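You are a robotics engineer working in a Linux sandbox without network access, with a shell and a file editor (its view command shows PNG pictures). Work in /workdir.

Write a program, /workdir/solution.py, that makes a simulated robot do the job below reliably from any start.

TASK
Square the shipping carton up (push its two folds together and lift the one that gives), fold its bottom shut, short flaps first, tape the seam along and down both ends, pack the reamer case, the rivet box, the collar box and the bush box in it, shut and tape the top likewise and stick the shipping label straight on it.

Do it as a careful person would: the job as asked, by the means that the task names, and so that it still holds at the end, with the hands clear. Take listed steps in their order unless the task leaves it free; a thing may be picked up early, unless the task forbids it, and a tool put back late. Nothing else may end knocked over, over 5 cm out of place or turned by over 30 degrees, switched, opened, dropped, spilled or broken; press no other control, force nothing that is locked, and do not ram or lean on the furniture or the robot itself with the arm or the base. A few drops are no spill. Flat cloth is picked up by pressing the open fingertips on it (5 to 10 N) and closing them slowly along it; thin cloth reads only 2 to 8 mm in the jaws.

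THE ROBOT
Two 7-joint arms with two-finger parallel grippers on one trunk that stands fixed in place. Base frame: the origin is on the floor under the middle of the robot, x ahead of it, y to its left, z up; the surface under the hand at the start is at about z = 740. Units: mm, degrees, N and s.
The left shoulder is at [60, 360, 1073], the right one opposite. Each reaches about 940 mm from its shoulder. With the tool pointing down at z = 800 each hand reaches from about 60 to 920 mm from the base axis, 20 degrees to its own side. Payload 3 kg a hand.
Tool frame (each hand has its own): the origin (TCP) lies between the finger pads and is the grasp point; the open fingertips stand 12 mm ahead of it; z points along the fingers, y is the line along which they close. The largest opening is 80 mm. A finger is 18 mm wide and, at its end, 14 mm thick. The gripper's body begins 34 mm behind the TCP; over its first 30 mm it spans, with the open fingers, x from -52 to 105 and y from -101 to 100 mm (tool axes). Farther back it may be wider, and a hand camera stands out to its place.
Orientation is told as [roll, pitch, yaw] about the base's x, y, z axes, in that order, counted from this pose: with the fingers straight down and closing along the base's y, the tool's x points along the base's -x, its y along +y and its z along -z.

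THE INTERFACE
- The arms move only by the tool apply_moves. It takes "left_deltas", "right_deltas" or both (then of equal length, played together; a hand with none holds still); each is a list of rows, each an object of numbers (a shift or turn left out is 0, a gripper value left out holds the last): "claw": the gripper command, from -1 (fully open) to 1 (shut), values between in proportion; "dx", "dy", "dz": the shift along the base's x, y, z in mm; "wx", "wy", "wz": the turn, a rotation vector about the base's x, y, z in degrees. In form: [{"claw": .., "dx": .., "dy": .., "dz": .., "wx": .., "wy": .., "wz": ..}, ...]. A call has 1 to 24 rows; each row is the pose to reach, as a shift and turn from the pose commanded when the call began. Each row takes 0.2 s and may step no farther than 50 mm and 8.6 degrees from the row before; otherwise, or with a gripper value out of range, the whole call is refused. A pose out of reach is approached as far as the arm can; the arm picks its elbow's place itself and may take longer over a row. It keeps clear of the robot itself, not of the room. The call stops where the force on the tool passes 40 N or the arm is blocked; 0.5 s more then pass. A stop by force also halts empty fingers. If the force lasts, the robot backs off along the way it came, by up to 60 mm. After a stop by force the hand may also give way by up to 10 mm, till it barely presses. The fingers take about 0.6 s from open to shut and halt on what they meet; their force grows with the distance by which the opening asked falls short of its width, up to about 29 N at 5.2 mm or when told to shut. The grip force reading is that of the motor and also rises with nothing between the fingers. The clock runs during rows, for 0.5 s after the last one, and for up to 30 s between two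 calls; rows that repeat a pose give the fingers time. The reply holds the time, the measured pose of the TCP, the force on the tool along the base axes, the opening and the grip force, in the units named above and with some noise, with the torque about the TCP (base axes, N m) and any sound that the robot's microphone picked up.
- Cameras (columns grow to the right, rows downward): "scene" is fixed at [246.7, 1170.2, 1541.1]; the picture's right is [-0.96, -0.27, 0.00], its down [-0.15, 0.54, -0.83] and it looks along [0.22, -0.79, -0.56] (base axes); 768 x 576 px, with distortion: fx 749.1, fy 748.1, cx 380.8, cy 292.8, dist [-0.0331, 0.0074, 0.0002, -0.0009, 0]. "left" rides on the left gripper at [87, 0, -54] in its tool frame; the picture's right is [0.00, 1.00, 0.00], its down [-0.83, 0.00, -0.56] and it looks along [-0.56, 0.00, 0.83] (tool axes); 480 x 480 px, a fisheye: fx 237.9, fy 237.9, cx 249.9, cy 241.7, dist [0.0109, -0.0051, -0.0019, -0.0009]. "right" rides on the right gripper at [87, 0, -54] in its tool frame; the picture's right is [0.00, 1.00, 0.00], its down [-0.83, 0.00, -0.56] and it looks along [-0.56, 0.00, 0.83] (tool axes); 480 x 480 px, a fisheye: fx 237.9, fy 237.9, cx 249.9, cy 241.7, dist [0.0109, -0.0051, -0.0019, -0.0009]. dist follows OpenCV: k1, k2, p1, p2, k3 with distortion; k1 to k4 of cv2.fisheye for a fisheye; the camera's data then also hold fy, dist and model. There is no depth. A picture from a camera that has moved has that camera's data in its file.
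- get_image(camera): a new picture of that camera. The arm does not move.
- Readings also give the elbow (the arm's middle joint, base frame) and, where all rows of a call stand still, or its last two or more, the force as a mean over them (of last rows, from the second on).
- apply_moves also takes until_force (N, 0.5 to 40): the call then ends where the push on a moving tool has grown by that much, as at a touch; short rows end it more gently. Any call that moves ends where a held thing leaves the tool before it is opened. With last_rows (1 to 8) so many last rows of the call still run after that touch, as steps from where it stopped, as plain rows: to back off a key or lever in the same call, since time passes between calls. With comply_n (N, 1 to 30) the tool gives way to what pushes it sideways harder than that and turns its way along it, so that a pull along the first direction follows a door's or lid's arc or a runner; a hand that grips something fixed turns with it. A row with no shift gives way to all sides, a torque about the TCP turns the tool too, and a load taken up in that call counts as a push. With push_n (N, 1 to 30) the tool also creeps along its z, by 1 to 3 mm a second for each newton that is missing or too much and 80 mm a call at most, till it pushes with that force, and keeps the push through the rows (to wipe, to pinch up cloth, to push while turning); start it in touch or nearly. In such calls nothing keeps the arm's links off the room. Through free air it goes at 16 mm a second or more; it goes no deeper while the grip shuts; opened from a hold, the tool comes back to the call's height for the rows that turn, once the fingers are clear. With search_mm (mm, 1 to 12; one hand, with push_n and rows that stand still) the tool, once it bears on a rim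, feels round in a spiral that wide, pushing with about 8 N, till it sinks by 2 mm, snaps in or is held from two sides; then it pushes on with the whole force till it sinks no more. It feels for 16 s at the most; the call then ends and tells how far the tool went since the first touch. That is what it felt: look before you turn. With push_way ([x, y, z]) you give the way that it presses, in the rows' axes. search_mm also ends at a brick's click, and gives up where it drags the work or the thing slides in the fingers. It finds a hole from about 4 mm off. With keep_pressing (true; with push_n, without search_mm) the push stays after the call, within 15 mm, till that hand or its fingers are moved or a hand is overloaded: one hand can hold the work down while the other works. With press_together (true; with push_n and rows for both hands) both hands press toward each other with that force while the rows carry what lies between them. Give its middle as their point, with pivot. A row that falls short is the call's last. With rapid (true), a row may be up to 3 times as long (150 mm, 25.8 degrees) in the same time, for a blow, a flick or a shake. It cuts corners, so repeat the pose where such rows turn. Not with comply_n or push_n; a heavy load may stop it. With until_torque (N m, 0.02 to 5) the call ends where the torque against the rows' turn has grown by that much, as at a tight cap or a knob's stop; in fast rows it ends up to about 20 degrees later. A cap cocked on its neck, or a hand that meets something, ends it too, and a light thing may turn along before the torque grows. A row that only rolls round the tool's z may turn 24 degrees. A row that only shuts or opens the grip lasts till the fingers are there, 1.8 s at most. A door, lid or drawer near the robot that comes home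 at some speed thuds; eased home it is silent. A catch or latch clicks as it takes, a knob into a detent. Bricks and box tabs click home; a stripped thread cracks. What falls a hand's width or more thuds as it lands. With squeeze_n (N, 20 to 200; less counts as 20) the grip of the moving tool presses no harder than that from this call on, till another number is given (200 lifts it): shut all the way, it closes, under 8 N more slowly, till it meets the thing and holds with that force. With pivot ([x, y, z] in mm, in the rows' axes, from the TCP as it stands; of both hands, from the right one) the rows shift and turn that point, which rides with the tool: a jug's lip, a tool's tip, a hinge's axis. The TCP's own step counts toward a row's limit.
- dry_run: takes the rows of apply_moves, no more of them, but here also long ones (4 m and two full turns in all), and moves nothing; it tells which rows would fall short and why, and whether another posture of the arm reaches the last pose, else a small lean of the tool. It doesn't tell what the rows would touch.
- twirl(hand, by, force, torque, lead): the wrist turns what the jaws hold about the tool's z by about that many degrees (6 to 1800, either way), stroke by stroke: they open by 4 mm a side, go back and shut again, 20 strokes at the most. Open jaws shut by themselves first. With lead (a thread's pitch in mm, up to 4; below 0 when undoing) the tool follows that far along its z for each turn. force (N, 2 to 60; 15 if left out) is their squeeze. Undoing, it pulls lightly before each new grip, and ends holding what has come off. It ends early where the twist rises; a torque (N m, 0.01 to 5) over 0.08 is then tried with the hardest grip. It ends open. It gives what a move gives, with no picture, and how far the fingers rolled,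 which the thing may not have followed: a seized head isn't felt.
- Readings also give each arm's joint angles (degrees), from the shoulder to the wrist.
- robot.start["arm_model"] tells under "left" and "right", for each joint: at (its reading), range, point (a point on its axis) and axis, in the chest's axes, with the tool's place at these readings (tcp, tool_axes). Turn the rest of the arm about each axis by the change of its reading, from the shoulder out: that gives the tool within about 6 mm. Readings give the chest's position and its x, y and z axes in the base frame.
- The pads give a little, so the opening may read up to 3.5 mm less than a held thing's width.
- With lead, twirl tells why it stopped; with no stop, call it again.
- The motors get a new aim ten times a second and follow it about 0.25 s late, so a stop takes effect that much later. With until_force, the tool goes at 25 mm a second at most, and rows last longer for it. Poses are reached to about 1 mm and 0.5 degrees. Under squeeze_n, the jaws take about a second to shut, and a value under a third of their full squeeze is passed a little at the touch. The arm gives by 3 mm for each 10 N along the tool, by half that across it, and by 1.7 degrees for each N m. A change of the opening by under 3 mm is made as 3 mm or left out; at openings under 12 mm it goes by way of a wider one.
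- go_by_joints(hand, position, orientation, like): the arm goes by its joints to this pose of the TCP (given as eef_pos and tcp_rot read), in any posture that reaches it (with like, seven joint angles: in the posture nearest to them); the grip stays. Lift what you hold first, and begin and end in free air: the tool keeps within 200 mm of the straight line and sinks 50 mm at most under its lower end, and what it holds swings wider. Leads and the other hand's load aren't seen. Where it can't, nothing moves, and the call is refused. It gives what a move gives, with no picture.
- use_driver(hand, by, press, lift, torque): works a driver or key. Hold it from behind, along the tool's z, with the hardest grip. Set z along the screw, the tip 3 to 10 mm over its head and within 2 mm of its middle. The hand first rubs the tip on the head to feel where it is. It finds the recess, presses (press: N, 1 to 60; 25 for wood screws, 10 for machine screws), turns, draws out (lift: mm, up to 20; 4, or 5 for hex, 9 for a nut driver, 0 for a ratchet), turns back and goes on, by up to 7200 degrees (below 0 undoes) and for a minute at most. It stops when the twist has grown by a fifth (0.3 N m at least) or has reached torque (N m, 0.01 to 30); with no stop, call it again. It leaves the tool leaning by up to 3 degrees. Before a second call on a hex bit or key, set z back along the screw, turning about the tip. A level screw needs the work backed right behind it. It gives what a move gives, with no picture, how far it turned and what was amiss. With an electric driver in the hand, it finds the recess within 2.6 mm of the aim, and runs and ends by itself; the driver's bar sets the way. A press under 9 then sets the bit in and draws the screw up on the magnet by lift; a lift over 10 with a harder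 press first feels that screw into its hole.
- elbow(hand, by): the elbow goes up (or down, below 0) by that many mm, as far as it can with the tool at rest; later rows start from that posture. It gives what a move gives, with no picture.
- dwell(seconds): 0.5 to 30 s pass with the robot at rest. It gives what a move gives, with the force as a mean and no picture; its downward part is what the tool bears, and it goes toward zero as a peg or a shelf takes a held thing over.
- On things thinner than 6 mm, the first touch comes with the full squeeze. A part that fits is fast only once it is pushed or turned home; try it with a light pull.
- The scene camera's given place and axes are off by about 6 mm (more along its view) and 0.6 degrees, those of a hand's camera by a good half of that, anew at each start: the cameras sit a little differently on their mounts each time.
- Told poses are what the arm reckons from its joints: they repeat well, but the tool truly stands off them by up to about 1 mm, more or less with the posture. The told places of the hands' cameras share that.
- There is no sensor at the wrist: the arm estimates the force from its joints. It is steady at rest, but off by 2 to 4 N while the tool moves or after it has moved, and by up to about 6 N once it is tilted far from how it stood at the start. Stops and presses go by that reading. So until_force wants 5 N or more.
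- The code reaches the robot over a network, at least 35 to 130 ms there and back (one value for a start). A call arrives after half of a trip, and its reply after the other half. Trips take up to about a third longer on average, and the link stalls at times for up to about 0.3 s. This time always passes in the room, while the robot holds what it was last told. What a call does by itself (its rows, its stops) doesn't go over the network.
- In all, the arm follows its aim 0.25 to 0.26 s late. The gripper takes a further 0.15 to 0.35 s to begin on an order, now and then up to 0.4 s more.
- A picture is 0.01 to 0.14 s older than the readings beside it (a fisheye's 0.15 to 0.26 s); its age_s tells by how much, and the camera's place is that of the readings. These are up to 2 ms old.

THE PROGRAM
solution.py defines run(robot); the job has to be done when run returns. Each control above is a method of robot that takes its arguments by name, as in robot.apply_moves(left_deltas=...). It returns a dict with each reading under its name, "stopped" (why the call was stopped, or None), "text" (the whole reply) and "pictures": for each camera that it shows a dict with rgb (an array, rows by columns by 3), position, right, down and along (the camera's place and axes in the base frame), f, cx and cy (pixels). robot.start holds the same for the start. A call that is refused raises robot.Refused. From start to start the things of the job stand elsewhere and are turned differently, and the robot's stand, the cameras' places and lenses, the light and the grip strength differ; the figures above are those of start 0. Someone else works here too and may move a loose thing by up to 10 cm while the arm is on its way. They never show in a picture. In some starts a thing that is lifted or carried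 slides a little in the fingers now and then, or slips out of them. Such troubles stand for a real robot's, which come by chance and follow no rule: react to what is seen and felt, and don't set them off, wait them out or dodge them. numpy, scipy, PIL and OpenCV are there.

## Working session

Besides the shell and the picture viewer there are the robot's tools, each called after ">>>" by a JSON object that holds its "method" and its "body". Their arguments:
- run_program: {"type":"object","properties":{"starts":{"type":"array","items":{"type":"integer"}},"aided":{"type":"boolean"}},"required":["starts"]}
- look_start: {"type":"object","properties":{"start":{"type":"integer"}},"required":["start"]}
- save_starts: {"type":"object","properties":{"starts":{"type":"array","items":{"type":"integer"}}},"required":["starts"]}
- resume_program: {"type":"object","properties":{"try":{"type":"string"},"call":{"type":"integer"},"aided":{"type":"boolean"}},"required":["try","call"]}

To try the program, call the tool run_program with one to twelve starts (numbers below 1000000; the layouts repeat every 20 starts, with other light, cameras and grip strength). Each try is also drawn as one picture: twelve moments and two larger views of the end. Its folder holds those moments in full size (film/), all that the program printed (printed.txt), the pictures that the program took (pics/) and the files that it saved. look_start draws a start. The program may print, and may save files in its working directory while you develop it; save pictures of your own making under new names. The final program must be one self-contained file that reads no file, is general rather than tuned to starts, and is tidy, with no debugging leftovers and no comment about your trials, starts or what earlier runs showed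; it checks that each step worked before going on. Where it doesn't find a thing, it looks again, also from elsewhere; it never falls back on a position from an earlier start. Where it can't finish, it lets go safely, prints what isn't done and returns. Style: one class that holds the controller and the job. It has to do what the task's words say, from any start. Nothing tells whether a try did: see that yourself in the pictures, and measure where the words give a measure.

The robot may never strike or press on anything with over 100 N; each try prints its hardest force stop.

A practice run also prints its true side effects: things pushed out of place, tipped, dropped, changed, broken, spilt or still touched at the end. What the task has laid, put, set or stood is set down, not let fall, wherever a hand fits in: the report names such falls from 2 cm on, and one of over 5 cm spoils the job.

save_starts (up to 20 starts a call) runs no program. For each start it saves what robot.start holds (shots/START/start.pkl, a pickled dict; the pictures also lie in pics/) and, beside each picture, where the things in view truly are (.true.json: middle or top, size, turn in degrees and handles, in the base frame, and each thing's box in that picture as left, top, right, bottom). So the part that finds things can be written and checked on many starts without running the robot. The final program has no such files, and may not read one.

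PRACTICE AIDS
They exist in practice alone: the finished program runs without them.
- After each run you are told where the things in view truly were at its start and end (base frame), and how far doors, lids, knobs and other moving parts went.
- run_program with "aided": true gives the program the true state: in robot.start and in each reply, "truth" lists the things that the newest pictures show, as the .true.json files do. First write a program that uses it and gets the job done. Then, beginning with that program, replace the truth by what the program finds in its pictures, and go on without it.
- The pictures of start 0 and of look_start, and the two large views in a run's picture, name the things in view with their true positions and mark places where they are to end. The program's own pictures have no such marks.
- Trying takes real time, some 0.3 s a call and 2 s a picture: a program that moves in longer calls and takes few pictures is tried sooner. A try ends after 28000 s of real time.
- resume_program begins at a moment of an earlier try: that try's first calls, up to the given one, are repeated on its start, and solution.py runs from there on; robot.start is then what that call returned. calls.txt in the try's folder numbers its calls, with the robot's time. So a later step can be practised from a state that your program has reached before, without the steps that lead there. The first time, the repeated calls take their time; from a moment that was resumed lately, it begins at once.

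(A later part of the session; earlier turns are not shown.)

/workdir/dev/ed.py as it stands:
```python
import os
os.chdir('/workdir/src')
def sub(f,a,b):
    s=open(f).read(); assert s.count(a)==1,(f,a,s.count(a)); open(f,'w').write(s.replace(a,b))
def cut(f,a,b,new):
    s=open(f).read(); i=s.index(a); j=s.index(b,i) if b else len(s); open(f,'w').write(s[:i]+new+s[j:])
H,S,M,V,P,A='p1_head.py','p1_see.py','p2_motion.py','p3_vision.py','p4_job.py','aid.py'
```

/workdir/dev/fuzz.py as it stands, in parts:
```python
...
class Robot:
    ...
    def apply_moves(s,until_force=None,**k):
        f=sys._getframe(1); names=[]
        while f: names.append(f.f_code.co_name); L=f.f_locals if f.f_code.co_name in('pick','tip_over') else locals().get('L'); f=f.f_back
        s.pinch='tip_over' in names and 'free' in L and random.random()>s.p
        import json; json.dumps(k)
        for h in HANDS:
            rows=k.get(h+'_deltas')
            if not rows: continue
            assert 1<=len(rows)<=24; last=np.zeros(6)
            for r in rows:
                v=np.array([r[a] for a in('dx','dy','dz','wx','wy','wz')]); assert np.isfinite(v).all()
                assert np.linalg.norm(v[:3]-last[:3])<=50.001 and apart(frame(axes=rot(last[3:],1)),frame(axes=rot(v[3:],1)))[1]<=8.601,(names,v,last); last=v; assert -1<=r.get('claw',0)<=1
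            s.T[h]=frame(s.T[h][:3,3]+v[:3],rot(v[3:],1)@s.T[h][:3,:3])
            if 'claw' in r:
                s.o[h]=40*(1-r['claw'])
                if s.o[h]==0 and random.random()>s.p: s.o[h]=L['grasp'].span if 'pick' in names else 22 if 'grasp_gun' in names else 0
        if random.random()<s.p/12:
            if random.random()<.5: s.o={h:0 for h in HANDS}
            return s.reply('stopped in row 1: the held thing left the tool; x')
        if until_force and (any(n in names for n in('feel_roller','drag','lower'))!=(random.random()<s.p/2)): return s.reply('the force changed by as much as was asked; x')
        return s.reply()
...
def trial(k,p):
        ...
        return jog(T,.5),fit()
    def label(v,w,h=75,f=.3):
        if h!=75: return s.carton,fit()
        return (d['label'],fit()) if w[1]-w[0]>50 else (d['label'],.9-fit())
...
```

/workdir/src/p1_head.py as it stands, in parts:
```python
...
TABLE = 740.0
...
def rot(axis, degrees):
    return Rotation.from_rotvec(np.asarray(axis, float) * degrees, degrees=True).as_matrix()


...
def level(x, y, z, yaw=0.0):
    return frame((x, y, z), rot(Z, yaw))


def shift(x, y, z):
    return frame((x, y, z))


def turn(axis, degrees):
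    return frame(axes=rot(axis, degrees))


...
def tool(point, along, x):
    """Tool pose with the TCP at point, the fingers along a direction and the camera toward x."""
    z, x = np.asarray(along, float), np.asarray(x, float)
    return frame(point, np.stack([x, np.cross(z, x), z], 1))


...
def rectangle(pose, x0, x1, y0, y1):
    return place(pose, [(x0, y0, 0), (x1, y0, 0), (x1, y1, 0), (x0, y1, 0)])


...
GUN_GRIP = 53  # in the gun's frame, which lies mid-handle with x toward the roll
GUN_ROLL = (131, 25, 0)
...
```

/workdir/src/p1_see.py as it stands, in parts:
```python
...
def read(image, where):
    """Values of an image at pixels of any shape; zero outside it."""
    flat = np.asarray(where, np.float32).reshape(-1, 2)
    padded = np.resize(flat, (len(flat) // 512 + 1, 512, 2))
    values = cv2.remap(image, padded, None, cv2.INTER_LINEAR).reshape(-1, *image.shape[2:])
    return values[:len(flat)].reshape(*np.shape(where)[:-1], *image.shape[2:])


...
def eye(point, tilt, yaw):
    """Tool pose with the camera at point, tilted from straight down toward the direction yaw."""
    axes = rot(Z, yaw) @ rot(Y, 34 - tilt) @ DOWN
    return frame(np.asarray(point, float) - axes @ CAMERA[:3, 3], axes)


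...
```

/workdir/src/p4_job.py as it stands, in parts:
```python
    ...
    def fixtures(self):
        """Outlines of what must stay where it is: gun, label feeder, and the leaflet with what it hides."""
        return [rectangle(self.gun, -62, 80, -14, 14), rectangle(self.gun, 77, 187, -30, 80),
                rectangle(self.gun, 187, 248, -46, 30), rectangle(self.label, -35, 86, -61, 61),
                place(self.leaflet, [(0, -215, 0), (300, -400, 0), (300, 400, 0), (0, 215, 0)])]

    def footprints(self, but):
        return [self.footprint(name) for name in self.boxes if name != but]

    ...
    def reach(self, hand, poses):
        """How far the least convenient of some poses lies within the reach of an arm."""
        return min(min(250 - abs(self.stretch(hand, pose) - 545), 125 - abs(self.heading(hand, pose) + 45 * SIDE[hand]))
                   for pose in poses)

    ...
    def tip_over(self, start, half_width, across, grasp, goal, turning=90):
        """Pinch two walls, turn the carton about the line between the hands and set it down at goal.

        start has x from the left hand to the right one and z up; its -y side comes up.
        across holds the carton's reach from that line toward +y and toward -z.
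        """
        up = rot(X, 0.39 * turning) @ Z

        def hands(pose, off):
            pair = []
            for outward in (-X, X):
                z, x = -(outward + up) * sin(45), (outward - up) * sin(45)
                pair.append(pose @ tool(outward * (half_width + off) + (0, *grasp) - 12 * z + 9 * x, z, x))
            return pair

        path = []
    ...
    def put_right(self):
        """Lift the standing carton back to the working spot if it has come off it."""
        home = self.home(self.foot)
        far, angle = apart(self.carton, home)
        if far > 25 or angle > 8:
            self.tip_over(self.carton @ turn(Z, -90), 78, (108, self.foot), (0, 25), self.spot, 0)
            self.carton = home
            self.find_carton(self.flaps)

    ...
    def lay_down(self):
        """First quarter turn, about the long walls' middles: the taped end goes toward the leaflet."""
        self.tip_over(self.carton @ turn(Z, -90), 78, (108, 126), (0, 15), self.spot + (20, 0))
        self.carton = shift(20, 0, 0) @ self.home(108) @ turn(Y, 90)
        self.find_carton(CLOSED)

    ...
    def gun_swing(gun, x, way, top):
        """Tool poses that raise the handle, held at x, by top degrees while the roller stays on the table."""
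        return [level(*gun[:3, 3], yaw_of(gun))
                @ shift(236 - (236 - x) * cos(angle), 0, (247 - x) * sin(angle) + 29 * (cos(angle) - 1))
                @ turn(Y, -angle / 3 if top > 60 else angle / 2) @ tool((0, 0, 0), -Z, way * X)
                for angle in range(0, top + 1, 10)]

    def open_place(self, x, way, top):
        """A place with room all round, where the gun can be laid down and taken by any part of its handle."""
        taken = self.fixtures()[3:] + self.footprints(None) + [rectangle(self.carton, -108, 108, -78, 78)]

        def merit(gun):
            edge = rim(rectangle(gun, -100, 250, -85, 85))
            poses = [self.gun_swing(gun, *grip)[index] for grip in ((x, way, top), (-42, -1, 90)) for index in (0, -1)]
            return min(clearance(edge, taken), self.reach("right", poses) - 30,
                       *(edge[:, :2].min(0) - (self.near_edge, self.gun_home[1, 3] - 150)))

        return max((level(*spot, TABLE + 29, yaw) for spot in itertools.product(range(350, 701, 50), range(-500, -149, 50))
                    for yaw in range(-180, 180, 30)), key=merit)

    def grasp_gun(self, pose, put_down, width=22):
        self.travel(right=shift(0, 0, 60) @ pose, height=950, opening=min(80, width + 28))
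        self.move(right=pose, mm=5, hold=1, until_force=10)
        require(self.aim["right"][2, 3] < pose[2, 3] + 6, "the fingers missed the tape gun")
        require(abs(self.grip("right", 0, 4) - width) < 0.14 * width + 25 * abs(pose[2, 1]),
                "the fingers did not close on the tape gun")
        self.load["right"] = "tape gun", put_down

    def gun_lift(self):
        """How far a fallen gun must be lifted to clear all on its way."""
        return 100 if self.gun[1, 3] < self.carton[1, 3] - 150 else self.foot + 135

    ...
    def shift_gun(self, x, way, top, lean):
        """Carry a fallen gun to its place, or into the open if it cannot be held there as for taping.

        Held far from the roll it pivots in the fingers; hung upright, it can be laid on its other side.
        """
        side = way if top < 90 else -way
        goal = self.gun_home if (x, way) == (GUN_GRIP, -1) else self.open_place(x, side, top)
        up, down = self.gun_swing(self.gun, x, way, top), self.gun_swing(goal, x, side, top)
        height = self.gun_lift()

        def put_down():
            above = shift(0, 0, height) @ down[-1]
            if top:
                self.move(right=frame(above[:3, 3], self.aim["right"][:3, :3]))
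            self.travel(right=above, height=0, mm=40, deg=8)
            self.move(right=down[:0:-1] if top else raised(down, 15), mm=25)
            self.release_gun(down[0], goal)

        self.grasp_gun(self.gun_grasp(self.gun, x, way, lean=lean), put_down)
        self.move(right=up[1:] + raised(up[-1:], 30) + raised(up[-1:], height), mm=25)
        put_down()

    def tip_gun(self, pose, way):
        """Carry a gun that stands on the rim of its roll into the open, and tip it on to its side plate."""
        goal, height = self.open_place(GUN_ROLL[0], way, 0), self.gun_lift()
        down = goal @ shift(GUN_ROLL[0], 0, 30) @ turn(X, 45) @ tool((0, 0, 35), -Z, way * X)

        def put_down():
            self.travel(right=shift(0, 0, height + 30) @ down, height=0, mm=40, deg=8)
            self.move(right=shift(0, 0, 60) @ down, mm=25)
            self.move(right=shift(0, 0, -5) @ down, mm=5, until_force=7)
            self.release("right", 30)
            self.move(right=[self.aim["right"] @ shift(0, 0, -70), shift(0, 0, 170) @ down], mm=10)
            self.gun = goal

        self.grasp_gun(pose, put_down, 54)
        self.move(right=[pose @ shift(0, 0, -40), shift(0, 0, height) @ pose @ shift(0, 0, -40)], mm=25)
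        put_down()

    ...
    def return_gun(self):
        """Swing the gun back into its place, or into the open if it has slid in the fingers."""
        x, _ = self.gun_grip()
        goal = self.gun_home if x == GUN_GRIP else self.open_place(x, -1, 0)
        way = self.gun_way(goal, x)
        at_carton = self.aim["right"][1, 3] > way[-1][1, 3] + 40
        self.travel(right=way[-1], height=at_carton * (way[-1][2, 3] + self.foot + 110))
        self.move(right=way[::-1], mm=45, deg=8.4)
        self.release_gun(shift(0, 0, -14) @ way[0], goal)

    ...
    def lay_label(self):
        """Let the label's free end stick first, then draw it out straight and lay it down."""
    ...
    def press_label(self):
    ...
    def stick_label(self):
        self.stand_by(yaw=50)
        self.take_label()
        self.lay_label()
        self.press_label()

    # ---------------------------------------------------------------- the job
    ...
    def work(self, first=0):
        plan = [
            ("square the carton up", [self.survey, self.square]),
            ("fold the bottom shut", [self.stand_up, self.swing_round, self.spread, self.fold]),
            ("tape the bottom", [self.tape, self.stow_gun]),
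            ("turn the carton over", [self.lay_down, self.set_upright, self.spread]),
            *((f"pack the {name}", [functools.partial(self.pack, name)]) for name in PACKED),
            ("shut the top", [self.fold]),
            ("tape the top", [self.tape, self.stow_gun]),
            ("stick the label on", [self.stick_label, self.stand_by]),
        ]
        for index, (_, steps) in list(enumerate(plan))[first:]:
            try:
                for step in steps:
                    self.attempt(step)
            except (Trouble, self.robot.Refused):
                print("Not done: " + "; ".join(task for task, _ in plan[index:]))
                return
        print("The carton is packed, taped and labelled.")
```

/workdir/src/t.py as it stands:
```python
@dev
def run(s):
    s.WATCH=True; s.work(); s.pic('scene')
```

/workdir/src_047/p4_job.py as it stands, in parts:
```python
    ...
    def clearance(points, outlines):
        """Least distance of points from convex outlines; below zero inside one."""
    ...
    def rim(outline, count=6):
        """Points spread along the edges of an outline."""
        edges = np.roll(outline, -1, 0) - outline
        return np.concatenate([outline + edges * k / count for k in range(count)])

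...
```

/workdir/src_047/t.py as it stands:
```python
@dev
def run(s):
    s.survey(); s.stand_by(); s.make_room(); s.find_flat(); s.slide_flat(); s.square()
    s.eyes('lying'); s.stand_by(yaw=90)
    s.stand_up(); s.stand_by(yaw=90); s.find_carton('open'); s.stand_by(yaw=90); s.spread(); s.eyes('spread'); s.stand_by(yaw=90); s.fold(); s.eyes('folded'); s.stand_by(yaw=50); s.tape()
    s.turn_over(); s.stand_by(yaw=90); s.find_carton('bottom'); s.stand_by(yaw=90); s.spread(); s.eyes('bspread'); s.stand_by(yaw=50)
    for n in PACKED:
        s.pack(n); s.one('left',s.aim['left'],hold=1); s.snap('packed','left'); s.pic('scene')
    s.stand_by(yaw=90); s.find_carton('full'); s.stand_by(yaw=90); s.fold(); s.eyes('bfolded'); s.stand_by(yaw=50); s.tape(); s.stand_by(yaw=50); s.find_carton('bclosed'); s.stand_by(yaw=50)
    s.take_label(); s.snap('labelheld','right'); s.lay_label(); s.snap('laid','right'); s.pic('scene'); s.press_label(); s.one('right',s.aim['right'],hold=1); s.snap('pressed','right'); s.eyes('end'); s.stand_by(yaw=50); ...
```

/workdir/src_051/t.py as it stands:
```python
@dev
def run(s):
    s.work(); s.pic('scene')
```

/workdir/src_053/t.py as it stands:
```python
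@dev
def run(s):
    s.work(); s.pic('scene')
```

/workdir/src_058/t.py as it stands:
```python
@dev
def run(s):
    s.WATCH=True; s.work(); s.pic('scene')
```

```bash
cd /workdir/runs; for d in 04[4-9]* 05[0-8]*; do n=$(grep -c "^STEP" $d/log.txt); echo "$d steps=$n: $(grep -B1 '^MISHAP' $d/log.txt | grep -v '^--' | awk '/^MISHAP/{print prev" => "substr($0,8,60)} {prev=$3" "$4" "$5" "$6" "$7" "$8}' | tr '\n' ';' | cut -c1-420)"; done
```

```text
044_start16 steps=0: 
045_start16 steps=0: 
046_start24 steps=0: 
046_start28 steps=0: 
046_start32 steps=0: 
046_start37 steps=0: 
047_start24 steps=0: 
047_start37 steps=0: 
048_start23 steps=2: hover R [256 306 872] [ => a pose is out of reach;
048_start37 steps=7: feel_roller R [ 449 -212 1036] => stopped in row 12 (right hand): the held thing left the tool;tape gun [0.11, 0.24, 0.27, 0.22, => the tape gun cannot be found;tape gun [0.11, 0.17, 0.27, 0.22, => the tape gun cannot be found;tape gun [0.11, 0.24, 0.27, 0.22, => the tape gun cannot be found;
049_start37 steps=1: lift_gun R [ 326 -523 873] => a pose is out of reach;
050_start37 steps=13: pick L [422 382 778] [ => the fingers did not close on the bush box;pick L [333 304 825] [ => a pose is out of reach;lay_label R [380 107 914] [-40 => a pose is out of reach;      => a pose is out of reach;      => a pose is out of reach;      => a pose is out of reach;
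051_start23 steps=13: drag L [256 352 791] [ => stopped in row 3 (left hand): the force on the tool passed i;tip_over L [518 149 851] [ => a pose is out of reach;drag L [352 388 940] [ => there is no room to grasp the collar box;hover L [327 375 882] [ => a pose is out of reach;hover L [341 365 904] [ => a pose is out of reach;hover L [341 366 904] [ => a pose is out of reach;
051_start33 steps=20: pick L [535 205 804] [ => stopped in row 3 (left hand): the held thing left the tool;tip_over L [502 180 845] [ => a pose is out of reach;      => the tape does not run along the seam and down both ends;tip_over L [502 152 851] [ => a pose is out of reach;pick L [477 363 824] [ => stopped in row 3 (left hand): the held thing left the tool;pick L [310 332 798] [-10 => a pose is out of reach;pack L [309 332 829] [ => a
051_start34 steps=7: pick L [330 259 770] [-10 => the fingers did not close on the bush box;tip_over L [469 193 846] [ => a pose is out of reach;run_tape R [197 72 977] [90 => stopped in row 4 (right hand): the held thing left the tool;tape gun [0.17, 0.27, 0.21, 0.26, => the tape gun cannot be found;tape gun [0.17, 0.27, 0.21, 0.26, => the tape gun cannot be found;tape gun [0.17, 0.27, 0.21, 0.26, => the tape gun cannot be found;
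051_start38 steps=20: set_down L [603 249 830] [ => stopped in row 6 (left hand): the held thing left the tool;pick L [583 215 816] [ => stopped in row 3 (left hand): the held thing left the tool;65.1] yaw -21.9 moved 33 flaps => the carton cannot be found;
052_start21 steps=7:       => the tape does not run along the seam and down both ends;tape L [441 160 934] [ => stopped in row 7 (left hand): the force on the tool passed i;      => the tape does not run along the seam and down both ends;208.6] yaw 38.1 moved 105 flaps => the carton cannot be found;
052_start23 steps=7: return_gun R [ 370 -441 789] => stopped in row 21 (right hand): the held thing left the tool;      => the tape does not run along the seam and down both ends;      => the tape does not run along the seam and down both ends;      => the tape does not run along the seam and down both ends;
052_start34 steps=7:       => the tape does not run along the seam and down both ends;      => the tape does not run along the seam and down both ends;tape R [ 378 -455 844] => stopped in row 5 (right hand): the held thing left the tool;      => the tape does not run along the seam and down both ends;
052_start35 steps=7:       => the tape does not run along the seam and down both ends;      => the tape does not run along the seam and down both ends;      => the tape does not run along the seam and down both ends;      => the tape does not run along the seam and down both ends;
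053_start21 steps=7: run_tape L [434 163 934] [ => stopped in row 7 (left hand): the force on the tool passed i;return_gun R [ 459 10 1006] => a pose is out of reach;tape gun [0.19, 0.22, 0.22, 0.23, => the tape gun cannot be found;tape gun [0.18, 0.23, 0.2, 0.23, => the tape gun cannot be found;tape gun [0.18, 0.23, 0.2, 0.23, => the tape gun cannot be found;tape gun [0.18, 0.23, 0.23, 0.24, => the tape gun cannot be found;
053_start23 steps=20:       => the tape does not run along the seam and down both ends;pick L [698 480 780] [ => the fingers did not close on the collar box;      => the tape does not run along the seam and down both ends;
053_start34 steps=20: pick L [579 225 771] [ => the fingers did not close on the rivet box;pick L [532 408 788] [0 => stopped in row 6 (left hand): the force on the tool passed i;pick L [551 313 824] [ => stopped in row 3 (left hand): the held thing left the tool;
053_start35 steps=20: 
054_start21 steps=0: 
055_start21 steps=1: 
056_start21 steps=2: 
057_start23 steps=2: 
057_start40 steps=2: 
057_start41 steps=2: 
057_start48 steps=2: 
058_start23 steps=7: tape R [ 516 -108 955] => stopped in row 21 (right hand): the held thing left the tool;tape gun [ 605.8 -193.4 761. => there is no room to grasp the tape gun;tape gun [ 606.3 -193.5 761. => there is no room to grasp the tape gun;tape gun [ 605.8 -193.5 761. => there is no room to grasp the tape gun;tape gun [ 605.6 -193.7 761. => there is no room to grasp the tape gun;tape gun [ 605.4 -193.7 761. => there is no room 
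058_start40 steps=20: 
058_start41 steps=20: pick L [432 303 776] [ => the fingers missed the reamer case;
058_start48 steps=2: pick L [439 275 768] [ => the fingers did not close on the bush box;slide_flat L [388 -8 900] [ => a pose is out of reach;slide_flat L [421 71 952] [ => a pose is out of reach;slide_flat L [421 72 953] [ => a pose is out of reach;slide_flat L [421 72 952] [ => a pose is out of reach;slide_flat L [421 71 953] [ => a pose is out of reach;
```

```bash
cd /workdir/dev; cat > e70.py <<'EOF'
from ed import *
cut(P,'    def open_place(self, x, way, top):','    def grasp_gun(','''    def open_place(self, holds):
        """A place with room all round, where a gun is in reach by tool poses given in its frame, and by its end."""
        taken = self.fixtures()[3:] + self.footprints(None) + [rectangle(self.carton, -108, 108, -78, 78)]
        holds = holds + self.gun_swing(np.eye(4), -42, -1, 90)[::9]

        def merit(gun):
            edge = rim(rectangle(gun, -100, 250, -85, 85))
            return min(clearance(edge, taken), self.reach("right", [gun @ hold for hold in holds]) - 30,
                       *(edge[:, :2].min(0) - (self.near_edge, self.gun_home[1, 3] - 150)))

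        spots = itertools.product(range(350, 701, 50), range(-500, -149, 50))
        return max((level(*spot, TABLE + 29, yaw) for spot in spots for yaw in range(-180, 180, 30)), key=merit)

''')
sub(P,'''        side = way if top < 90 else -way
        goal = self.gun_home if (x, way) == (GUN_GRIP, -1) else self.open_place(x, side, top)
        up, down = self.gun_swing(self.gun, x, way, top), self.gun_swing(goal, x, side, top)
        height = self.gun_lift()
''','''        holds, height = self.gun_swing(np.eye(4), x, way if top < 90 else -way, top), self.gun_lift()
        goal = self.gun_home
        if (x, way) != (GUN_GRIP, -1):
            goal = self.open_place([holds[0], holds[-1], shift(0, 0, height) @ holds[-1]])
        up, down = self.gun_swing(self.gun, x, way, top), [goal @ hold for hold in holds]
''')
sub(P,'''        goal, height = self.open_place(GUN_ROLL[0], way, 0), self.gun_lift()
        down = goal @ shift(GUN_ROLL[0], 0, 30) @ turn(X, 45) @ tool((0, 0, 35), -Z, way * X)
''','''        hold, height = shift(GUN_ROLL[0], 0, 30) @ turn(X, 45) @ tool((0, 0, 35), -Z, way * X), self.gun_lift()
        goal = self.open_place([hold, shift(0, 0, height + 30) @ hold])
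        down = goal @ hold
''')
sub(P,"self.open_place(x, -1, 0)","self.open_place([tool((x, 0, 0), -Z, -X)])")
sub(P,"        up = rot(X, 0.39 * turning) @ Z\n","        up = rot(X, 0.39 * turning or -30 * (start[0, 3] < 450)) @ Z\n")
sub(P,"(108, self.foot), (0, 25), self.spot, 0)","(108, self.foot), (0, 18), self.spot, 0)")
sub(P,'''toward the leaflet."""
        self.tip_over(self.carton @ turn(Z, -90), 78, (108, 126)''','''toward the leaflet."""
        self.put_right()
        self.tip_over(self.carton @ turn(Z, -90), 78, (108, 126)''')
sub(P,"        self.lay_label()\n        self.press_label()\n","        self.lay_label()\n")
sub(P,"[self.stick_label, self.stand_by]","[self.stick_label, self.press_label, self.stand_by]")
EOF
python3 e70.py
python3 - <<'EOF'
import re
s=open('/workdir/dev/fuzz.py').read()
s=s.replace("    def label(v,w,h=75,f=.3):","""    def tilted(*a):
        T=level(random.uniform(350,650),random.uniform(-450,-150),769,random.uniform(-180,180))@turn(X,random.choice([0,180,90,-80]))
        return T,fit()
    G['locate_tilted_gun']=tilted
    def label(v,w,h=75,f=.3):""")
s=s.replace("22 if 'grasp_gun' in names else 0","(54 if 'tip_gun' in names else 22) if 'grasp_gun' in names else 0")
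open('/workdir/dev/fuzz.py','w').write(s)
EOF
time python3 fuzz.py 24; grep -n "grasp, 25\|(0, 25)" ../src/p4_job.py
```

```text
347 ['The carton is packed, taped and labelled.']
done 23 of 24 []
not run 945 raise Trouble("the boxes could not be moved out of the way")
not run 962 raise Trouble(f"there is no free place for the {name}")
not run 1011 raise Trouble(f"the {name} does not stay in one place")
not run 1106 raise Trouble("the flat carton could not be slid to the working spot")
not run 1358 raise Trouble("the tape gun does not stay in one place")
not run 1463 self.travel(right=shift(0, 0, 100) @ poses[-1], height=1040, opening=20)
not run 1464 self.drag("right", "tape gun", poses, 20)
not run 1465 self.gun = step @ self.gun
not run 1480 raise Trouble("the tape gun could not be put back")
not run 1687 self.one(hand, shift(0, 0, TABLE + 15 - self.aim[hand][2, 3]) @ self.aim[hand], mm=5, unti
351:        self.tip_over(self.carton @ turn(X, -90), 108, (126, 78), (0, 25), self.spot)/tmp/sol.py:115: RuntimeWarning: invalid value encountered in divide
  along = np.clip((offsets * edges).sum(2) / (edges ** 2).sum(1), 0, 1)

real	2m21.944s
user	2m21.672s
sys	0m0.076s
```

```bash
cd /workdir/dev; python3 - <<'EOF'
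from ed import *
sub(H,"/ (edges ** 2).sum(1), 0, 1)","/ ((edges ** 2).sum(1) + 1e-9), 0, 1)")
EOF
cd ../src; sed -i 's/s.WATCH=True; //' t.py; ./mk t.py
```

```text
(no output)
```

>>> {"method": "run_program", "body": {"starts": [68,50,42,45,46,47], "aided": true}}

```text
start 68: the program ran to its end; ended at 1082 s after 527 calls; force stops 0; side effects: none; picture: runs/072_start68/film.png
truly, at the start (base frame, mm): shipping carton middle [409.0, -21.0, 742.0], turned -1.0 degrees; reamer case middle [549.0, 213.0, 752.0], turned 46.0 degrees; shipping carton inside top [408.0, -66.0, 818.0], turned -1.0 degrees; rivet box middle [367.0, 171.0, 758.0], turned 75.0 degrees; collar box middle [485.0, 438.0, 758.0], turned -164.0 degrees; bush box middle [439.0, 277.0, 757.0], turned -52.0 degrees; shipping label middle [677.0, -275.0, 815.0], turned -101.0 degrees; shipping carton back bottom flap middle [556.0, -113.0, 751.0], turned to 0.0 degrees (shut 90.0, open 0.0); shipping carton right bottom flap middle [587.0, -110.0, 744.0], turned to -0.0 degrees (shut 90.0, open 0.0); shipping carton back wall middle [558.0, -25.0, 751.0], turned to 178.0 degrees (shut 90.0, open 0.0); label feeder middle [702.0, -280.0, 777.0], turned -101.0 degrees; leaflet middle [780.0, 52.0, 873.0], turned -88.0 degrees; shipping carton front bottom flap middle [407.0, -110.0, 742.0], turned to 0.0 degrees (shut 90.0, open 0.0); shipping carton back top flap middle [561.0, 64.0, 751.0], turned to 0.0 degrees (shut 90.0, open 0.0); shipping carton left bottom flap middle [377.0, -105.0, 748.0], turned to 0.0 degrees (shut 90.0, open 0.0); shipping carton front top flap middle [411.0, 68.0, 742.0], turned to 0.0 degrees (shut 90.0, open 0.0)
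truly, at the end (base frame, mm): shipping carton middle [506.0, 189.0, 792.0], turned 5.0 degrees; shipping label middle [508.0, 151.0, 845.0], turned -84.0 degrees; red tape gun middle [440.0, -380.0, 769.0], turned 14.0 degrees; label feeder middle [702.0, -280.0, 777.0], turned -101.0 degrees; shipping carton front top flap middle [510.0, 151.0, 843.0], turned to 90.2 degrees (shut 90.0, open 0.0); shipping carton back top flap middle [517.0, 74.0, 843.0], turned to 90.0 degrees (shut 90.0, open 0.0); shipping carton back wall middle [521.0, 36.0, 792.0], turned to 90.1 degrees (shut 90.0, open 0.0); shipping carton left top flap middle [445.0, 106.0, 839.0], turned to 89.8 degrees (shut 90.0, open 0.0); red tray middle [547.0, 700.0, 757.0], turned -90.0 degrees; shipping carton right top flap middle [582.0, 119.0, 839.0], turned to 89.8 degrees (shut 90.0, open 0.0); green tray middle [342.0, 703.0, 757.0], turned -90.0 degrees; shipping carton left wall middle [407.0, 103.0, 792.0], turned to 89.9 degrees (shut 90.0, open 0.0); shipping carton right wall middle [620.0, 123.0, 792.0], turned to 89.9 degrees (shut 90.0, open 0.0)
truly, parts that move: shipping carton back bottom flap turns from 90 (shut) to 0 (open) degrees: 0 at the start, -89.1 to 90.3 on the way, 90 at the end; shipping carton right bottom flap turns from 90 (shut) to 0 (open) degrees: -0 at the start, -0.1 to 102.8 on the way, 89.7 at the end; shipping carton back wall turns from 90 (shut) to 0 (open) degrees: 178 at the start, 45 to 178 on the way, 90.1 at the end; shipping carton front bottom flap turns from 90 (shut) to 0 (open) degrees: 0 at the start, -90.8 to 90.3 on the way, 90.1 at the end; shipping carton back top flap turns from 90 (shut) to 0 (open) degrees: 0 at the start, -88.2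 to 90.2 on the way, 90 at the end; shipping carton left bottom flap turns from 90 (shut) to 0 (open) degrees: 0 at the start, 0 to 100 on the way, 89.7 at the end; shipping carton front top flap turns from 90 (shut) to 0 (open) degrees: 0 at the start, -89.6 to 90.2 on the way, 90.2 at the end; shipping carton left top flap turns from 90 (shut) to 0 (open) degrees: 0 at the start, -0.3 to 100.9 on the way, 89.8 at the end
Trouble: the fingers did not close on the bush box
Trouble: stopped in row 3 (left hand): the held thing left the tool
Trouble: a pose is out of reach
Trouble: stopped in row 19 (right hand): the held thing left the tool
The carton is packed, taped and labelled.

start 50: the program ran to its end; ended at 820 s after 376 calls; force stops 0; side effects: none; picture: runs/072_start50/film.png
truly, at the start (base frame, mm): reamer case middle [553.0, 458.0, 752.0], turned -26.0 degrees; shipping carton inside top [517.0, 10.0, 818.0], turned -138.0 degrees; rivet box middle [421.0, 272.0, 758.0], turned 112.0 degrees; collar box middle [565.0, 241.0, 758.0], turned 65.0 degrees; bush box middle [425.0, 373.0, 757.0], turned 178.0 degrees; shipping label middle [730.0, -305.0, 815.0], turned -105.0 degrees; shipping carton back wall middle [436.0, -124.0, 751.0], turned to 178.0 degrees (shut 90.0, open 0.0); shipping carton back top flap middle [496.0, -190.0, 751.0], turned to 0.0 degrees (shut 90.0, open 0.0); shipping carton front top flap middle [607.0, -90.0, 742.0], turned to 0.0 degrees (shut 90.0, open 0.0); shipping carton left wall middle [570.0, -3.0, 748.0], turned to 2.0 degrees (shut 90.0, open 0.0); shipping carton left top flap middle [627.0, -66.0, 748.0], turned to 0.0 degrees (shut 90.0, open 0.0); shipping carton back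 bottom flap middle [376.0, -58.0, 751.0], turned to 0.0 degrees (shut 90.0, open 0.0); shipping carton front bottom flap middle [488.0, 42.0, 742.0], turned to 0.0 degrees (shut 90.0, open 0.0); shipping carton left bottom flap middle [513.0, 60.0, 748.0], turned to 0.0 degrees (shut 90.0, open 0.0); red tape gun middle [505.0, -390.0, 769.0], turned 1.0 degrees; leaflet middle [844.0, 30.0, 873.0], turned -78.0 degrees
truly, at the end (base frame, mm): shipping carton middle [560.0, 141.0, 792.0], turned 0.0 degrees; shipping label middle [553.0, 103.0, 845.0], turned -90.0 degrees; red tape gun middle [512.0, -391.0, 769.0], turned -1.0 degrees; shipping carton front top flap middle [560.0, 103.0, 843.0], turned to 90.2 degrees (shut 90.0, open 0.0); shipping carton back top flap middle [561.0, 25.0, 843.0], turned to 90.0 degrees (shut 90.0, open 0.0); shipping carton back wall middle [561.0, -13.0, 792.0], turned to 90.5 degrees (shut 90.0, open 0.0); label feeder middle [755.0, -311.0, 777.0], turned -105.0 degrees; shipping carton left top flap middle [492.0, 64.0, 839.0], turned to 89.9 degrees (shut 90.0, open 0.0); shipping carton right top flap middle [630.0, 64.0, 839.0], turned to 89.9 degrees (shut 90.0, open 0.0); shipping carton left wall middle [454.0, 64.0, 792.0], turned to 89.5 degrees (shut 90.0, open 0.0); green tray middle [442.0, 703.0, 757.0], turned -90.0 degrees
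truly, parts that move: shipping carton back wall turns from 90 (shut) to 0 (open) degrees: 178 at the start, 45 to 178 on the way, 90.5 at the end; shipping carton back top flap turns from 90 (shut) to 0 (open) degrees: 0 at the start, -88.3 to 90.3 on the way, 90 at the end; shipping carton front top flap turns from 90 (shut) to 0 (open) degrees: 0 at the start, -89.4 to 90.3 on the way, 90.2 at the end; shipping carton left wall turns from 90 (shut) to 0 (open) degrees: 2 at the start, 2 to 135 on the way, 89.5 at the end; shipping carton left top flap turns from 90 (shut) to 0 (open) degrees: 0 at the start, -0.2 to 101.7 on the way, 89.9 at the end; shipping carton back bottom flap turns from 90 (shut) to 0 (open) degrees: 0 at the start, -89.6 to 90.3 on the way, 90 at the end; shipping carton front bottom flap turns from 90 (shut) to 0 (open) degrees: 0 at the start, -90.8 to 90.3 on the way, 90 at the end; shipping carton left bottom flap turns from 90 (shut) to 0 (open) degrees: 0 at the start, 0 to 100.4 on the way, 89.7 at the end
Trouble: stopped in row 7 (right hand): the held thing left the tool
The carton is packed, taped and labelled.

start 42: the program ran to its end; ended at 1346 s after 648 calls; force stops 0; side effects: none; picture: runs/072_start42/film.png
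truly, at the start (base frame, mm): shipping carton middle [438.0, -53.0, 742.0], turned -66.0 degrees; reamer case middle [593.0, 319.0, 752.0], turned -127.0 degrees; shipping carton inside top [397.0, -71.0, 818.0], turned -66.0 degrees; rivet box middle [438.0, 159.0, 758.0], turned 101.0 degrees; collar box middle [526.0, 186.0, 758.0], turned -107.0 degrees; bush box middle [456.0, 360.0, 757.0], turned -80.0 degrees; shipping label middle [730.0, -368.0, 815.0], turned -97.0 degrees; shipping carton right top flap middle [589.0, -182.0, 744.0], turned to -0.0 degrees (shut 90.0, open 0.0); shipping carton back top flap middle [580.0, -153.0, 751.0], turned to 0.0 degrees (shut 90.0, open 0.0); label feeder middle [756.0, -371.0, 777.0], turned -97.0 degrees; shipping carton right wall middle [512.0, -217.0, 744.0], turned to 2.0 degrees (shut 90.0, open 0.0); shipping carton back wall middle [499.0, -190.0, 751.0], turned to 178.0 degrees (shut 90.0, open 0.0); red tape gun middle [511.0, -447.0, 769.0], turned 14.0 degrees; shipping carton right bottom flap middle [434.0, -252.0, 744.0], turned to -0.0 degrees (shut 90.0, open 0.0); shipping carton left top flap middle [503.0, 9.0, 748.0], turned to 0.0 degrees (shut 90.0, open 0.0); shipping carton back bottom flap middle [418.0, -226.0, 751.0], turned to 0.0 degrees (shut 90.0, open 0.0)
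truly, at the end (base frame, mm): shipping carton middle [561.0, 88.0, 792.0], turned 1.0 degrees; shipping label middle [553.0, 47.0, 845.0], turned -88.0 degrees; red tape gun middle [512.0, -442.0, 769.0], turned 19.0 degrees; shipping carton front top flap middle [561.0, 50.0, 843.0], turned to 90.2 degrees (shut 90.0, open 0.0); shipping carton back top flap middle [557.0, -28.0, 843.0], turned to 89.8 degrees (shut 90.0, open 0.0); shipping carton back wall middle [558.0, -66.0, 792.0], turned to 87.9 degrees (shut 90.0, open 0.0); label feeder middle [756.0, -371.0, 777.0], turned -97.0 degrees; shipping carton left top flap middle [491.0, 8.0, 839.0], turned to 89.9 degrees (shut 90.0, open 0.0); green tray middle [442.0, 603.0, 757.0], turned -90.0 degrees; shipping carton right top flap middle [628.0, 14.0, 839.0], turned to 89.9 degrees (shut 90.0, open 0.0); shipping carton left wall middle [453.0, 9.0, 792.0], turned to 92.1 degrees (shut 90.0, open 0.0); red tray middle [647.0, 600.0, 757.0], turned -90.0 degrees
truly, parts that move: shipping carton right top flap turns from 90 (shut) to 0 (open) degrees: -0 at the start, -0 to 98.7 on the way, 89.9 at the end; shipping carton back top flap turns from 90 (shut) to 0 (open) degrees: 0 at the start, -89.5 to 90 on the way, 89.8 at the end; shipping carton right wall turns from 90 (shut) to 0 (open) degrees: 2 at the start, 2 to 92.2 on the way, 92.1 at the end; shipping carton back wall turns from 90 (shut) to 0 (open) degrees: 178 at the start, 45.2 to 178 on the way, 87.9 at the end; shipping carton right bottom flap turns from 90 (shut) to 0 (open) degrees: -0 at the start, -0.1 to 102.6 on the way, 89.7 at the end; shipping carton left top flap turns from 90 (shut) to 0 (open) degrees: 0 at the start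, -1.2 to 101.9 on the way, 89.9 at the end; shipping carton back bottom flap turns from 90 (shut) to 0 (open) degrees: 0 at the start, -90.3 to 90.3 on the way, 89.9 at the end; shipping carton front top flap turns from 90 (shut) to 0 (open) degrees: 0 at the start, -89.3 to 90.3 on the way, 90.2 at the end
Trouble: the fingers did not close on the collar box
Trouble: the tape does not run along the seam and down both ends
Trouble: the tape does not run along the seam and down both ends
Trouble: the tape does not run along the seam and down both ends
Trouble: the tape does not run along the seam and down both ends
The carton is packed, taped and labelled.

start 45: the program ran to its end; ended at 1059 s after 525 calls; force stops 0; side effects: none; picture: runs/072_start45/film.png
truly, at the start (base frame, mm): shipping carton middle [549.0, -183.0, 742.0], turned -81.0 degrees; reamer case middle [434.0, 62.0, 752.0], turned 56.0 degrees; shipping carton inside top [505.0, -189.0, 818.0], turned -81.0 degrees; rivet box middle [572.0, -14.0, 758.0], turned 167.0 degrees; collar box middle [620.0, 143.0, 758.0], turned 136.0 degrees; bush box middle [455.0, 328.0, 757.0], turned 78.0 degrees; shipping label middle [818.0, -415.0, 815.0], turned -89.0 degrees; shipping carton back bottom flap middle [484.0, -344.0, 751.0], turned to 0.0 degrees (shut 90.0, open 0.0); shipping carton front bottom flap middle [462.0, -196.0, 742.0], turned to 0.0 degrees (shut 90.0, open 0.0); shipping carton left bottom flap middle [461.0, -166.0, 748.0], turned to 0.0 degrees (shut 90.0, open 0.0); shipping carton back wall middle [572.0, -331.0, 751.0], turned to 178.0 degrees (shut 90.0, open 0.0); shipping carton left wall middle [545.0, -153.0, 748.0], turned to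 2.0 degrees (shut 90.0, open 0.0); shipping carton back top flap middle [660.0, -317.0, 751.0], turned to 0.0 degrees (shut 90.0, open 0.0); shipping carton front top flap middle [637.0, -169.0, 742.0], turned to 0.0 degrees (shut 90.0, open 0.0); shipping carton left top flap middle [629.0, -140.0, 748.0], turned to 0.0 degrees (shut 90.0, open 0.0); red tape gun middle [576.0, -500.0, 769.0], turned -15.0 degrees
truly, at the end (base frame, mm): shipping carton middle [563.0, 89.0, 866.0], turned 180.0 degrees; reamer case middle [757.0, 370.0, 752.0], turned -180.0 degrees; shipping carton inside top [563.0, 12.0, 911.0], turned 180.0 degrees; rivet box middle [608.0, 291.0, 758.0], turned 171.0 degrees; collar box middle [607.0, 370.0, 758.0], turned -179.0 degrees; bush box middle [455.0, 328.0, 757.0], turned 78.0 degrees; shipping label middle [818.0, -415.0, 815.0], turned -89.0 degrees; shipping carton front bottom flap middle [563.0, 50.0, 917.0], turned to 90.3 degrees (shut 90.0, open 0.0); shipping carton back wall middle [562.0, -65.0, 866.0], turned to 90.5 degrees (shut 90.0, open 0.0); red tape gun middle [589.0, -486.0, 769.0], turned -10.0 degrees; shipping carton back bottom flap middle [562.0, -27.0, 917.0], turned to 89.8 degrees (shut 90.0, open 0.0); shipping carton right bottom flap middle [494.0, 12.0, 913.0], turned to 90.0 degrees (shut 90.0, open 0.0); green tray middle [492.0, 553.0, 757.0], turned -90.0 degrees; shipping carton right wall middle [456.0, 12.0, 866.0], turned to 89.5 degrees (shut 90.0, open 0.0); shipping carton front top flap middle [563.0, 88.0, 778.0], turned to 1.5 degrees (shut 90.0, open 0.0); shipping carton left bottom flap middle [631.0, 12.0, 913.0], turned to 90.0 degrees (shut 90.0, open 0.0)
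truly, parts that move: shipping carton back bottom flap turns from 90 (shut) to 0 (open) degrees: 0 at the start, -90.3 to 90.3 on the way, 89.8 at the end; shipping carton front bottom flap turns from 90 (shut) to 0 (open) degrees: 0 at the start, -89.2 to 90.3 on the way, 90.3 at the end; shipping carton left bottom flap turns from 90 (shut) to 0 (open) degrees: 0 at the start, 0 to 101.2 on the way, 90 at the end; shipping carton back wall turns from 90 (shut) to 0 (open) degrees: 178 at the start, 45 to 178 on the way, 90.5 at the end; shipping carton left wall turns from 90 (shut) to 0 (open) degrees: 2 at the start, 2 to 135 on the way, 89.5 at the end; shipping carton back top flap turns from 90 (shut) to 0 (open) degrees: 0 at the start, -0.1 to 5.6 on the way, 0.7 at the end; shipping carton front top flap turns from 90 (shut) to 0 (open) degrees: 0 at the start, 0 to 4.4 on the way, 1.5 at the end; shipping carton left top flap turns from 90 (shut) to 0 (open) degrees: 0 at the start, 0 to 0.1 on the way, 0 at the end
Trouble: the tape does not run along the seam and down both ends
Trouble: the tape does not run along the seam and down both ends
Trouble: the tape does not run along the seam and down both ends
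Trouble: the tape does not run along the seam and down both ends
Trouble: the tape does not run along the seam and down both ends
Trouble: the tape does not run along the seam and down both ends
Not done: tape the bottom; turn the carton over; pack the bush box; pack the collar box; pack the reamer case; pack the rivet box; shut the top; tape the top; stick the label on

start 46: the program ran to its end; ended at 968 s after 458 calls; force stops 0; side effects: none; picture: runs/072_start46/film.png
truly, at the start (base frame, mm): shipping carton middle [427.0, -86.0, 742.0], turned -88.0 degrees; reamer case middle [657.0, 74.0, 752.0], turned 139.0 degrees; shipping carton inside top [382.0, -88.0, 818.0], turned -88.0 degrees; rivet box middle [408.0, 181.0, 758.0], turned 128.0 degrees; collar box middle [636.0, 186.0, 758.0], turned 132.0 degrees; bush box middle [507.0, 168.0, 757.0], turned -17.0 degrees; shipping label middle [677.0, -385.0, 815.0], turned -90.0 degrees; shipping carton back top flap middle [521.0, -233.0, 751.0], turned to 0.0 degrees (shut 90.0, open 0.0); shipping carton right top flap middle [518.0, -263.0, 744.0], turned to -0.0 degrees (shut 90.0, open 0.0); shipping carton back wall middle [432.0, -236.0, 751.0], turned to 178.0 degrees (shut 90.0, open 0.0); shipping carton right wall middle [433.0, -266.0, 744.0], turned to 2.0 degrees (shut 90.0, open 0.0); shipping carton back bottom flap middle [344.0, -239.0, 751.0], turned to 0.0 degrees (shut 90.0, open 0.0); shipping carton front top flap middle [516.0, -83.0, 742.0], turned to 0.0 degrees (shut 90.0, open 0.0); shipping carton right bottom flap middle [349.0, -269.0, 744.0], turned to -0.0 degrees (shut 90.0, open 0.0); shipping carton left top flap middle [511.0,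 -53.0, 748.0], turned to 0.0 degrees (shut 90.0, open 0.0); shipping carton left wall middle [426.0, -56.0, 748.0], turned to 2.0 degrees (shut 90.0, open 0.0)
truly, at the end (base frame, mm): shipping carton middle [557.0, 79.0, 792.0], turned 0.0 degrees; shipping label middle [559.0, 39.0, 845.0], turned -90.0 degrees; red tape gun middle [462.0, -475.0, 769.0], turned 1.0 degrees; label feeder middle [703.0, -385.0, 777.0], turned -90.0 degrees; shipping carton front top flap middle [557.0, 41.0, 843.0], turned to 90.2 degrees (shut 90.0, open 0.0); shipping carton back top flap middle [561.0, -36.0, 843.0], turned to 90.1 degrees (shut 90.0, open 0.0); shipping carton back wall middle [561.0, -74.0, 792.0], turned to 91.8 degrees (shut 90.0, open 0.0); shipping carton left top flap middle [490.0, 4.0, 839.0], turned to 89.9 degrees (shut 90.0, open 0.0); green tray middle [392.0, 603.0, 757.0], turned -90.0 degrees; red tray middle [597.0, 600.0, 757.0], turned -90.0 degrees; shipping carton right top flap middle [628.0, 1.0, 839.0], turned to 89.9 degrees (shut 90.0, open 0.0); shipping carton left wall middle [452.0, 3.0, 792.0], turned to 88.2 degrees (shut 90.0, open 0.0); shipping carton back bottom flap middle [561.0, -36.0, 742.0], turned to 90.0 degrees (shut 90.0, open 0.0)
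truly, parts that move: shipping carton back top flap turns from 90 (shut) to 0 (open) degrees: 0 at the start, -89.3 to 90.3 on the way, 90.1 at the end; shipping carton right top flap turns from 90 (shut) to 0 (open) degrees: -0 at the start, -0 to 99.3 on the way, 89.9 at the end; shipping carton back wall turns from 90 (shut) to 0 (open) degrees: 178 at the start, 45.2 to 178 on the way, 91.8 at the end; shipping carton right wall turns from 90 (shut) to 0 (open) degrees: 2 at the start, 2 to 134.8 on the way, 88.2 at the end; shipping carton back bottom flap turns from 90 (shut) to 0 (open) degrees: 0 at the start, -90.1 to 90.3 on the way, 90 at the end; shipping carton front top flap turns from 90 (shut) to 0 (open) degrees: 0 at the start, -89.2 to 90.3 on the way, 90.2 at the end; shipping carton right bottom flap turns from 90 (shut) to 0 (open) degrees: -0 at the start, -0 to 104.5 on the way, 89.7 at the end; shipping carton left top flap turns from 90 (shut) to 0 (open) degrees: 0 at the start, -1.8 to 103.4 on the way, 89.9 at the end
Trouble: stopped in row 3 (left hand): the held thing left the tool
Trouble: stopped in row 6 (right hand): the arm was blocked
The carton is packed, taped and labelled.

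start 47: the program ran to its end; ended at 1090 s after 546 calls; force stops 0; side effects: none; picture: runs/072_start47/film.png
truly, at the start (base frame, mm): shipping carton middle [502.0, -80.0, 742.0], turned -90.0 degrees; reamer case middle [702.0, -23.0, 752.0], turned 146.0 degrees; shipping carton inside top [457.0, -80.0, 818.0], turned -90.0 degrees; rivet box middle [405.0, 109.0, 758.0], turned -73.0 degrees; collar box middle [447.0, 309.0, 758.0], turned 67.0 degrees; bush box middle [603.0, 248.0, 757.0], turned -77.0 degrees; shipping label middle [727.0, -435.0, 815.0], turned -90.0 degrees; shipping carton back wall middle [502.0, -230.0, 751.0], turned to 178.0 degrees (shut 90.0, open 0.0); shipping carton back top flap middle [591.0, -230.0, 751.0], turned to 0.0 degrees (shut 90.0, open 0.0); shipping carton right wall middle [502.0, -260.0, 744.0], turned to 2.0 degrees (shut 90.0, open 0.0); shipping carton right top flap middle [587.0, -260.0, 744.0], turned to -0.0 degrees (shut 90.0, open 0.0); shipping carton back bottom flap middle [413.0, -230.0, 751.0], turned to 0.0 degrees (shut 90.0, open 0.0); shipping carton right bottom flap middle [417.0, -260.0, 744.0], turned to -0.0 degrees (shut 90.0, open 0.0); shipping carton left wall middle [502.0, -50.0, 748.0], turned to 2.0 degrees (shut 90.0, open 0.0); shipping carton front top flap middle [591.0, -80.0, 742.0], turned to 0.0 degrees (shut 90.0, open 0.0); shipping carton left top flap middle [587.0, -50.0, 748.0], turned to 0.0 degrees (shut 90.0, open 0.0)
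truly, at the end (base frame, mm): shipping carton middle [562.0, 65.0, 866.0], turned -176.0 degrees; reamer case middle [722.0, 324.0, 752.0], turned 90.0 degrees; rivet box middle [618.0, 355.0, 758.0], turned 0.0 degrees; collar box middle [447.0, 309.0, 758.0], turned 67.0 degrees; bush box middle [603.0, 248.0, 757.0], turned -77.0 degrees; shipping label middle [727.0, -435.0, 815.0], turned -90.0 degrees; shipping carton back bottom flap middle [578.0, -57.0, 940.0], turned to 52.7 degrees (shut 90.0, open 0.0); shipping carton back wall middle [580.0, -88.0, 866.0], turned to 87.8 degrees (shut 90.0, open 0.0); shipping carton front bottom flap middle [565.0, 35.0, 940.0], turned to 52.8 degrees (shut 90.0, open 0.0); red tape gun middle [514.0, -519.0, 769.0], turned 4.0 degrees; shipping carton right bottom flap middle [502.0, -15.0, 914.0], turned to 88.7 degrees (shut 90.0, open 0.0); shipping carton right wall middle [465.0, -20.0, 866.0], turned to 92.2 degrees (shut 90.0, open 0.0); green tray middle [442.0, 553.0, 757.0], turned -90.0 degrees; shipping carton back top flap middle [580.0, -87.0, 778.0], turned to 0.4 degrees (shut 90.0, open 0.0); shipping carton front top flap middle [562.0, 64.0, 778.0], turned to 0.8 degrees (shut 90.0, open 0.0); label feeder middle [753.0, -435.0, 777.0], turned -90.0 degrees
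truly, parts that move: shipping carton back wall turns from 90 (shut) to 0 (open) degrees: 178 at the start, 45.3 to 178 on the way, 87.8 at the end; shipping carton back top flap turns from 90 (shut) to 0 (open) degrees: 0 at the start, -1.3 to 5.5 on the way, 0.4 at the end; shipping carton right wall turns from 90 (shut) to 0 (open) degrees: 2 at the start, 2 to 134.7 on the way, 92.2 at the end; shipping carton right top flap turns from 90 (shut) to 0 (open) degrees: -0 at the start, -0 to 0.1 on the way, 0.1 at the end; shipping carton back bottom flap turns from 90 (shut) to 0 (open) degrees: 0 at the start, -89.4 to 90.3 on the way, 52.7 at the end; shipping carton right bottom flap turns from 90 (shut) to 0 (open) degrees: -0 at the start, -0 to 103.5 on the way, 88.7 at the end; shipping carton left wall turns from 90 (shut) to 0 (open) degrees: 2 at the start, 2 to 134.7 on the way, 92.2 at the end; shipping carton front top flap turns from 90 (shut) to 0 (open) degrees: 0 at the start, -0.7 to 3.6 on the way, 0.8 at the end
Trouble: the tape does not run along the seam and down both ends
Trouble: the tape does not run along the seam and down both ends
Trouble: the tape does not run along the seam and down both ends
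Trouble: the tape does not run along the seam and down both ends
Trouble: the tape does not run along the seam and down both ends
Trouble: the tape does not run along the seam and down both ends
Not done: tape the bottom; turn the carton over; pack the bush box; pack the collar box; pack the reamer case; pack the rivet box; shut the top; tape the top; stick the label on
```

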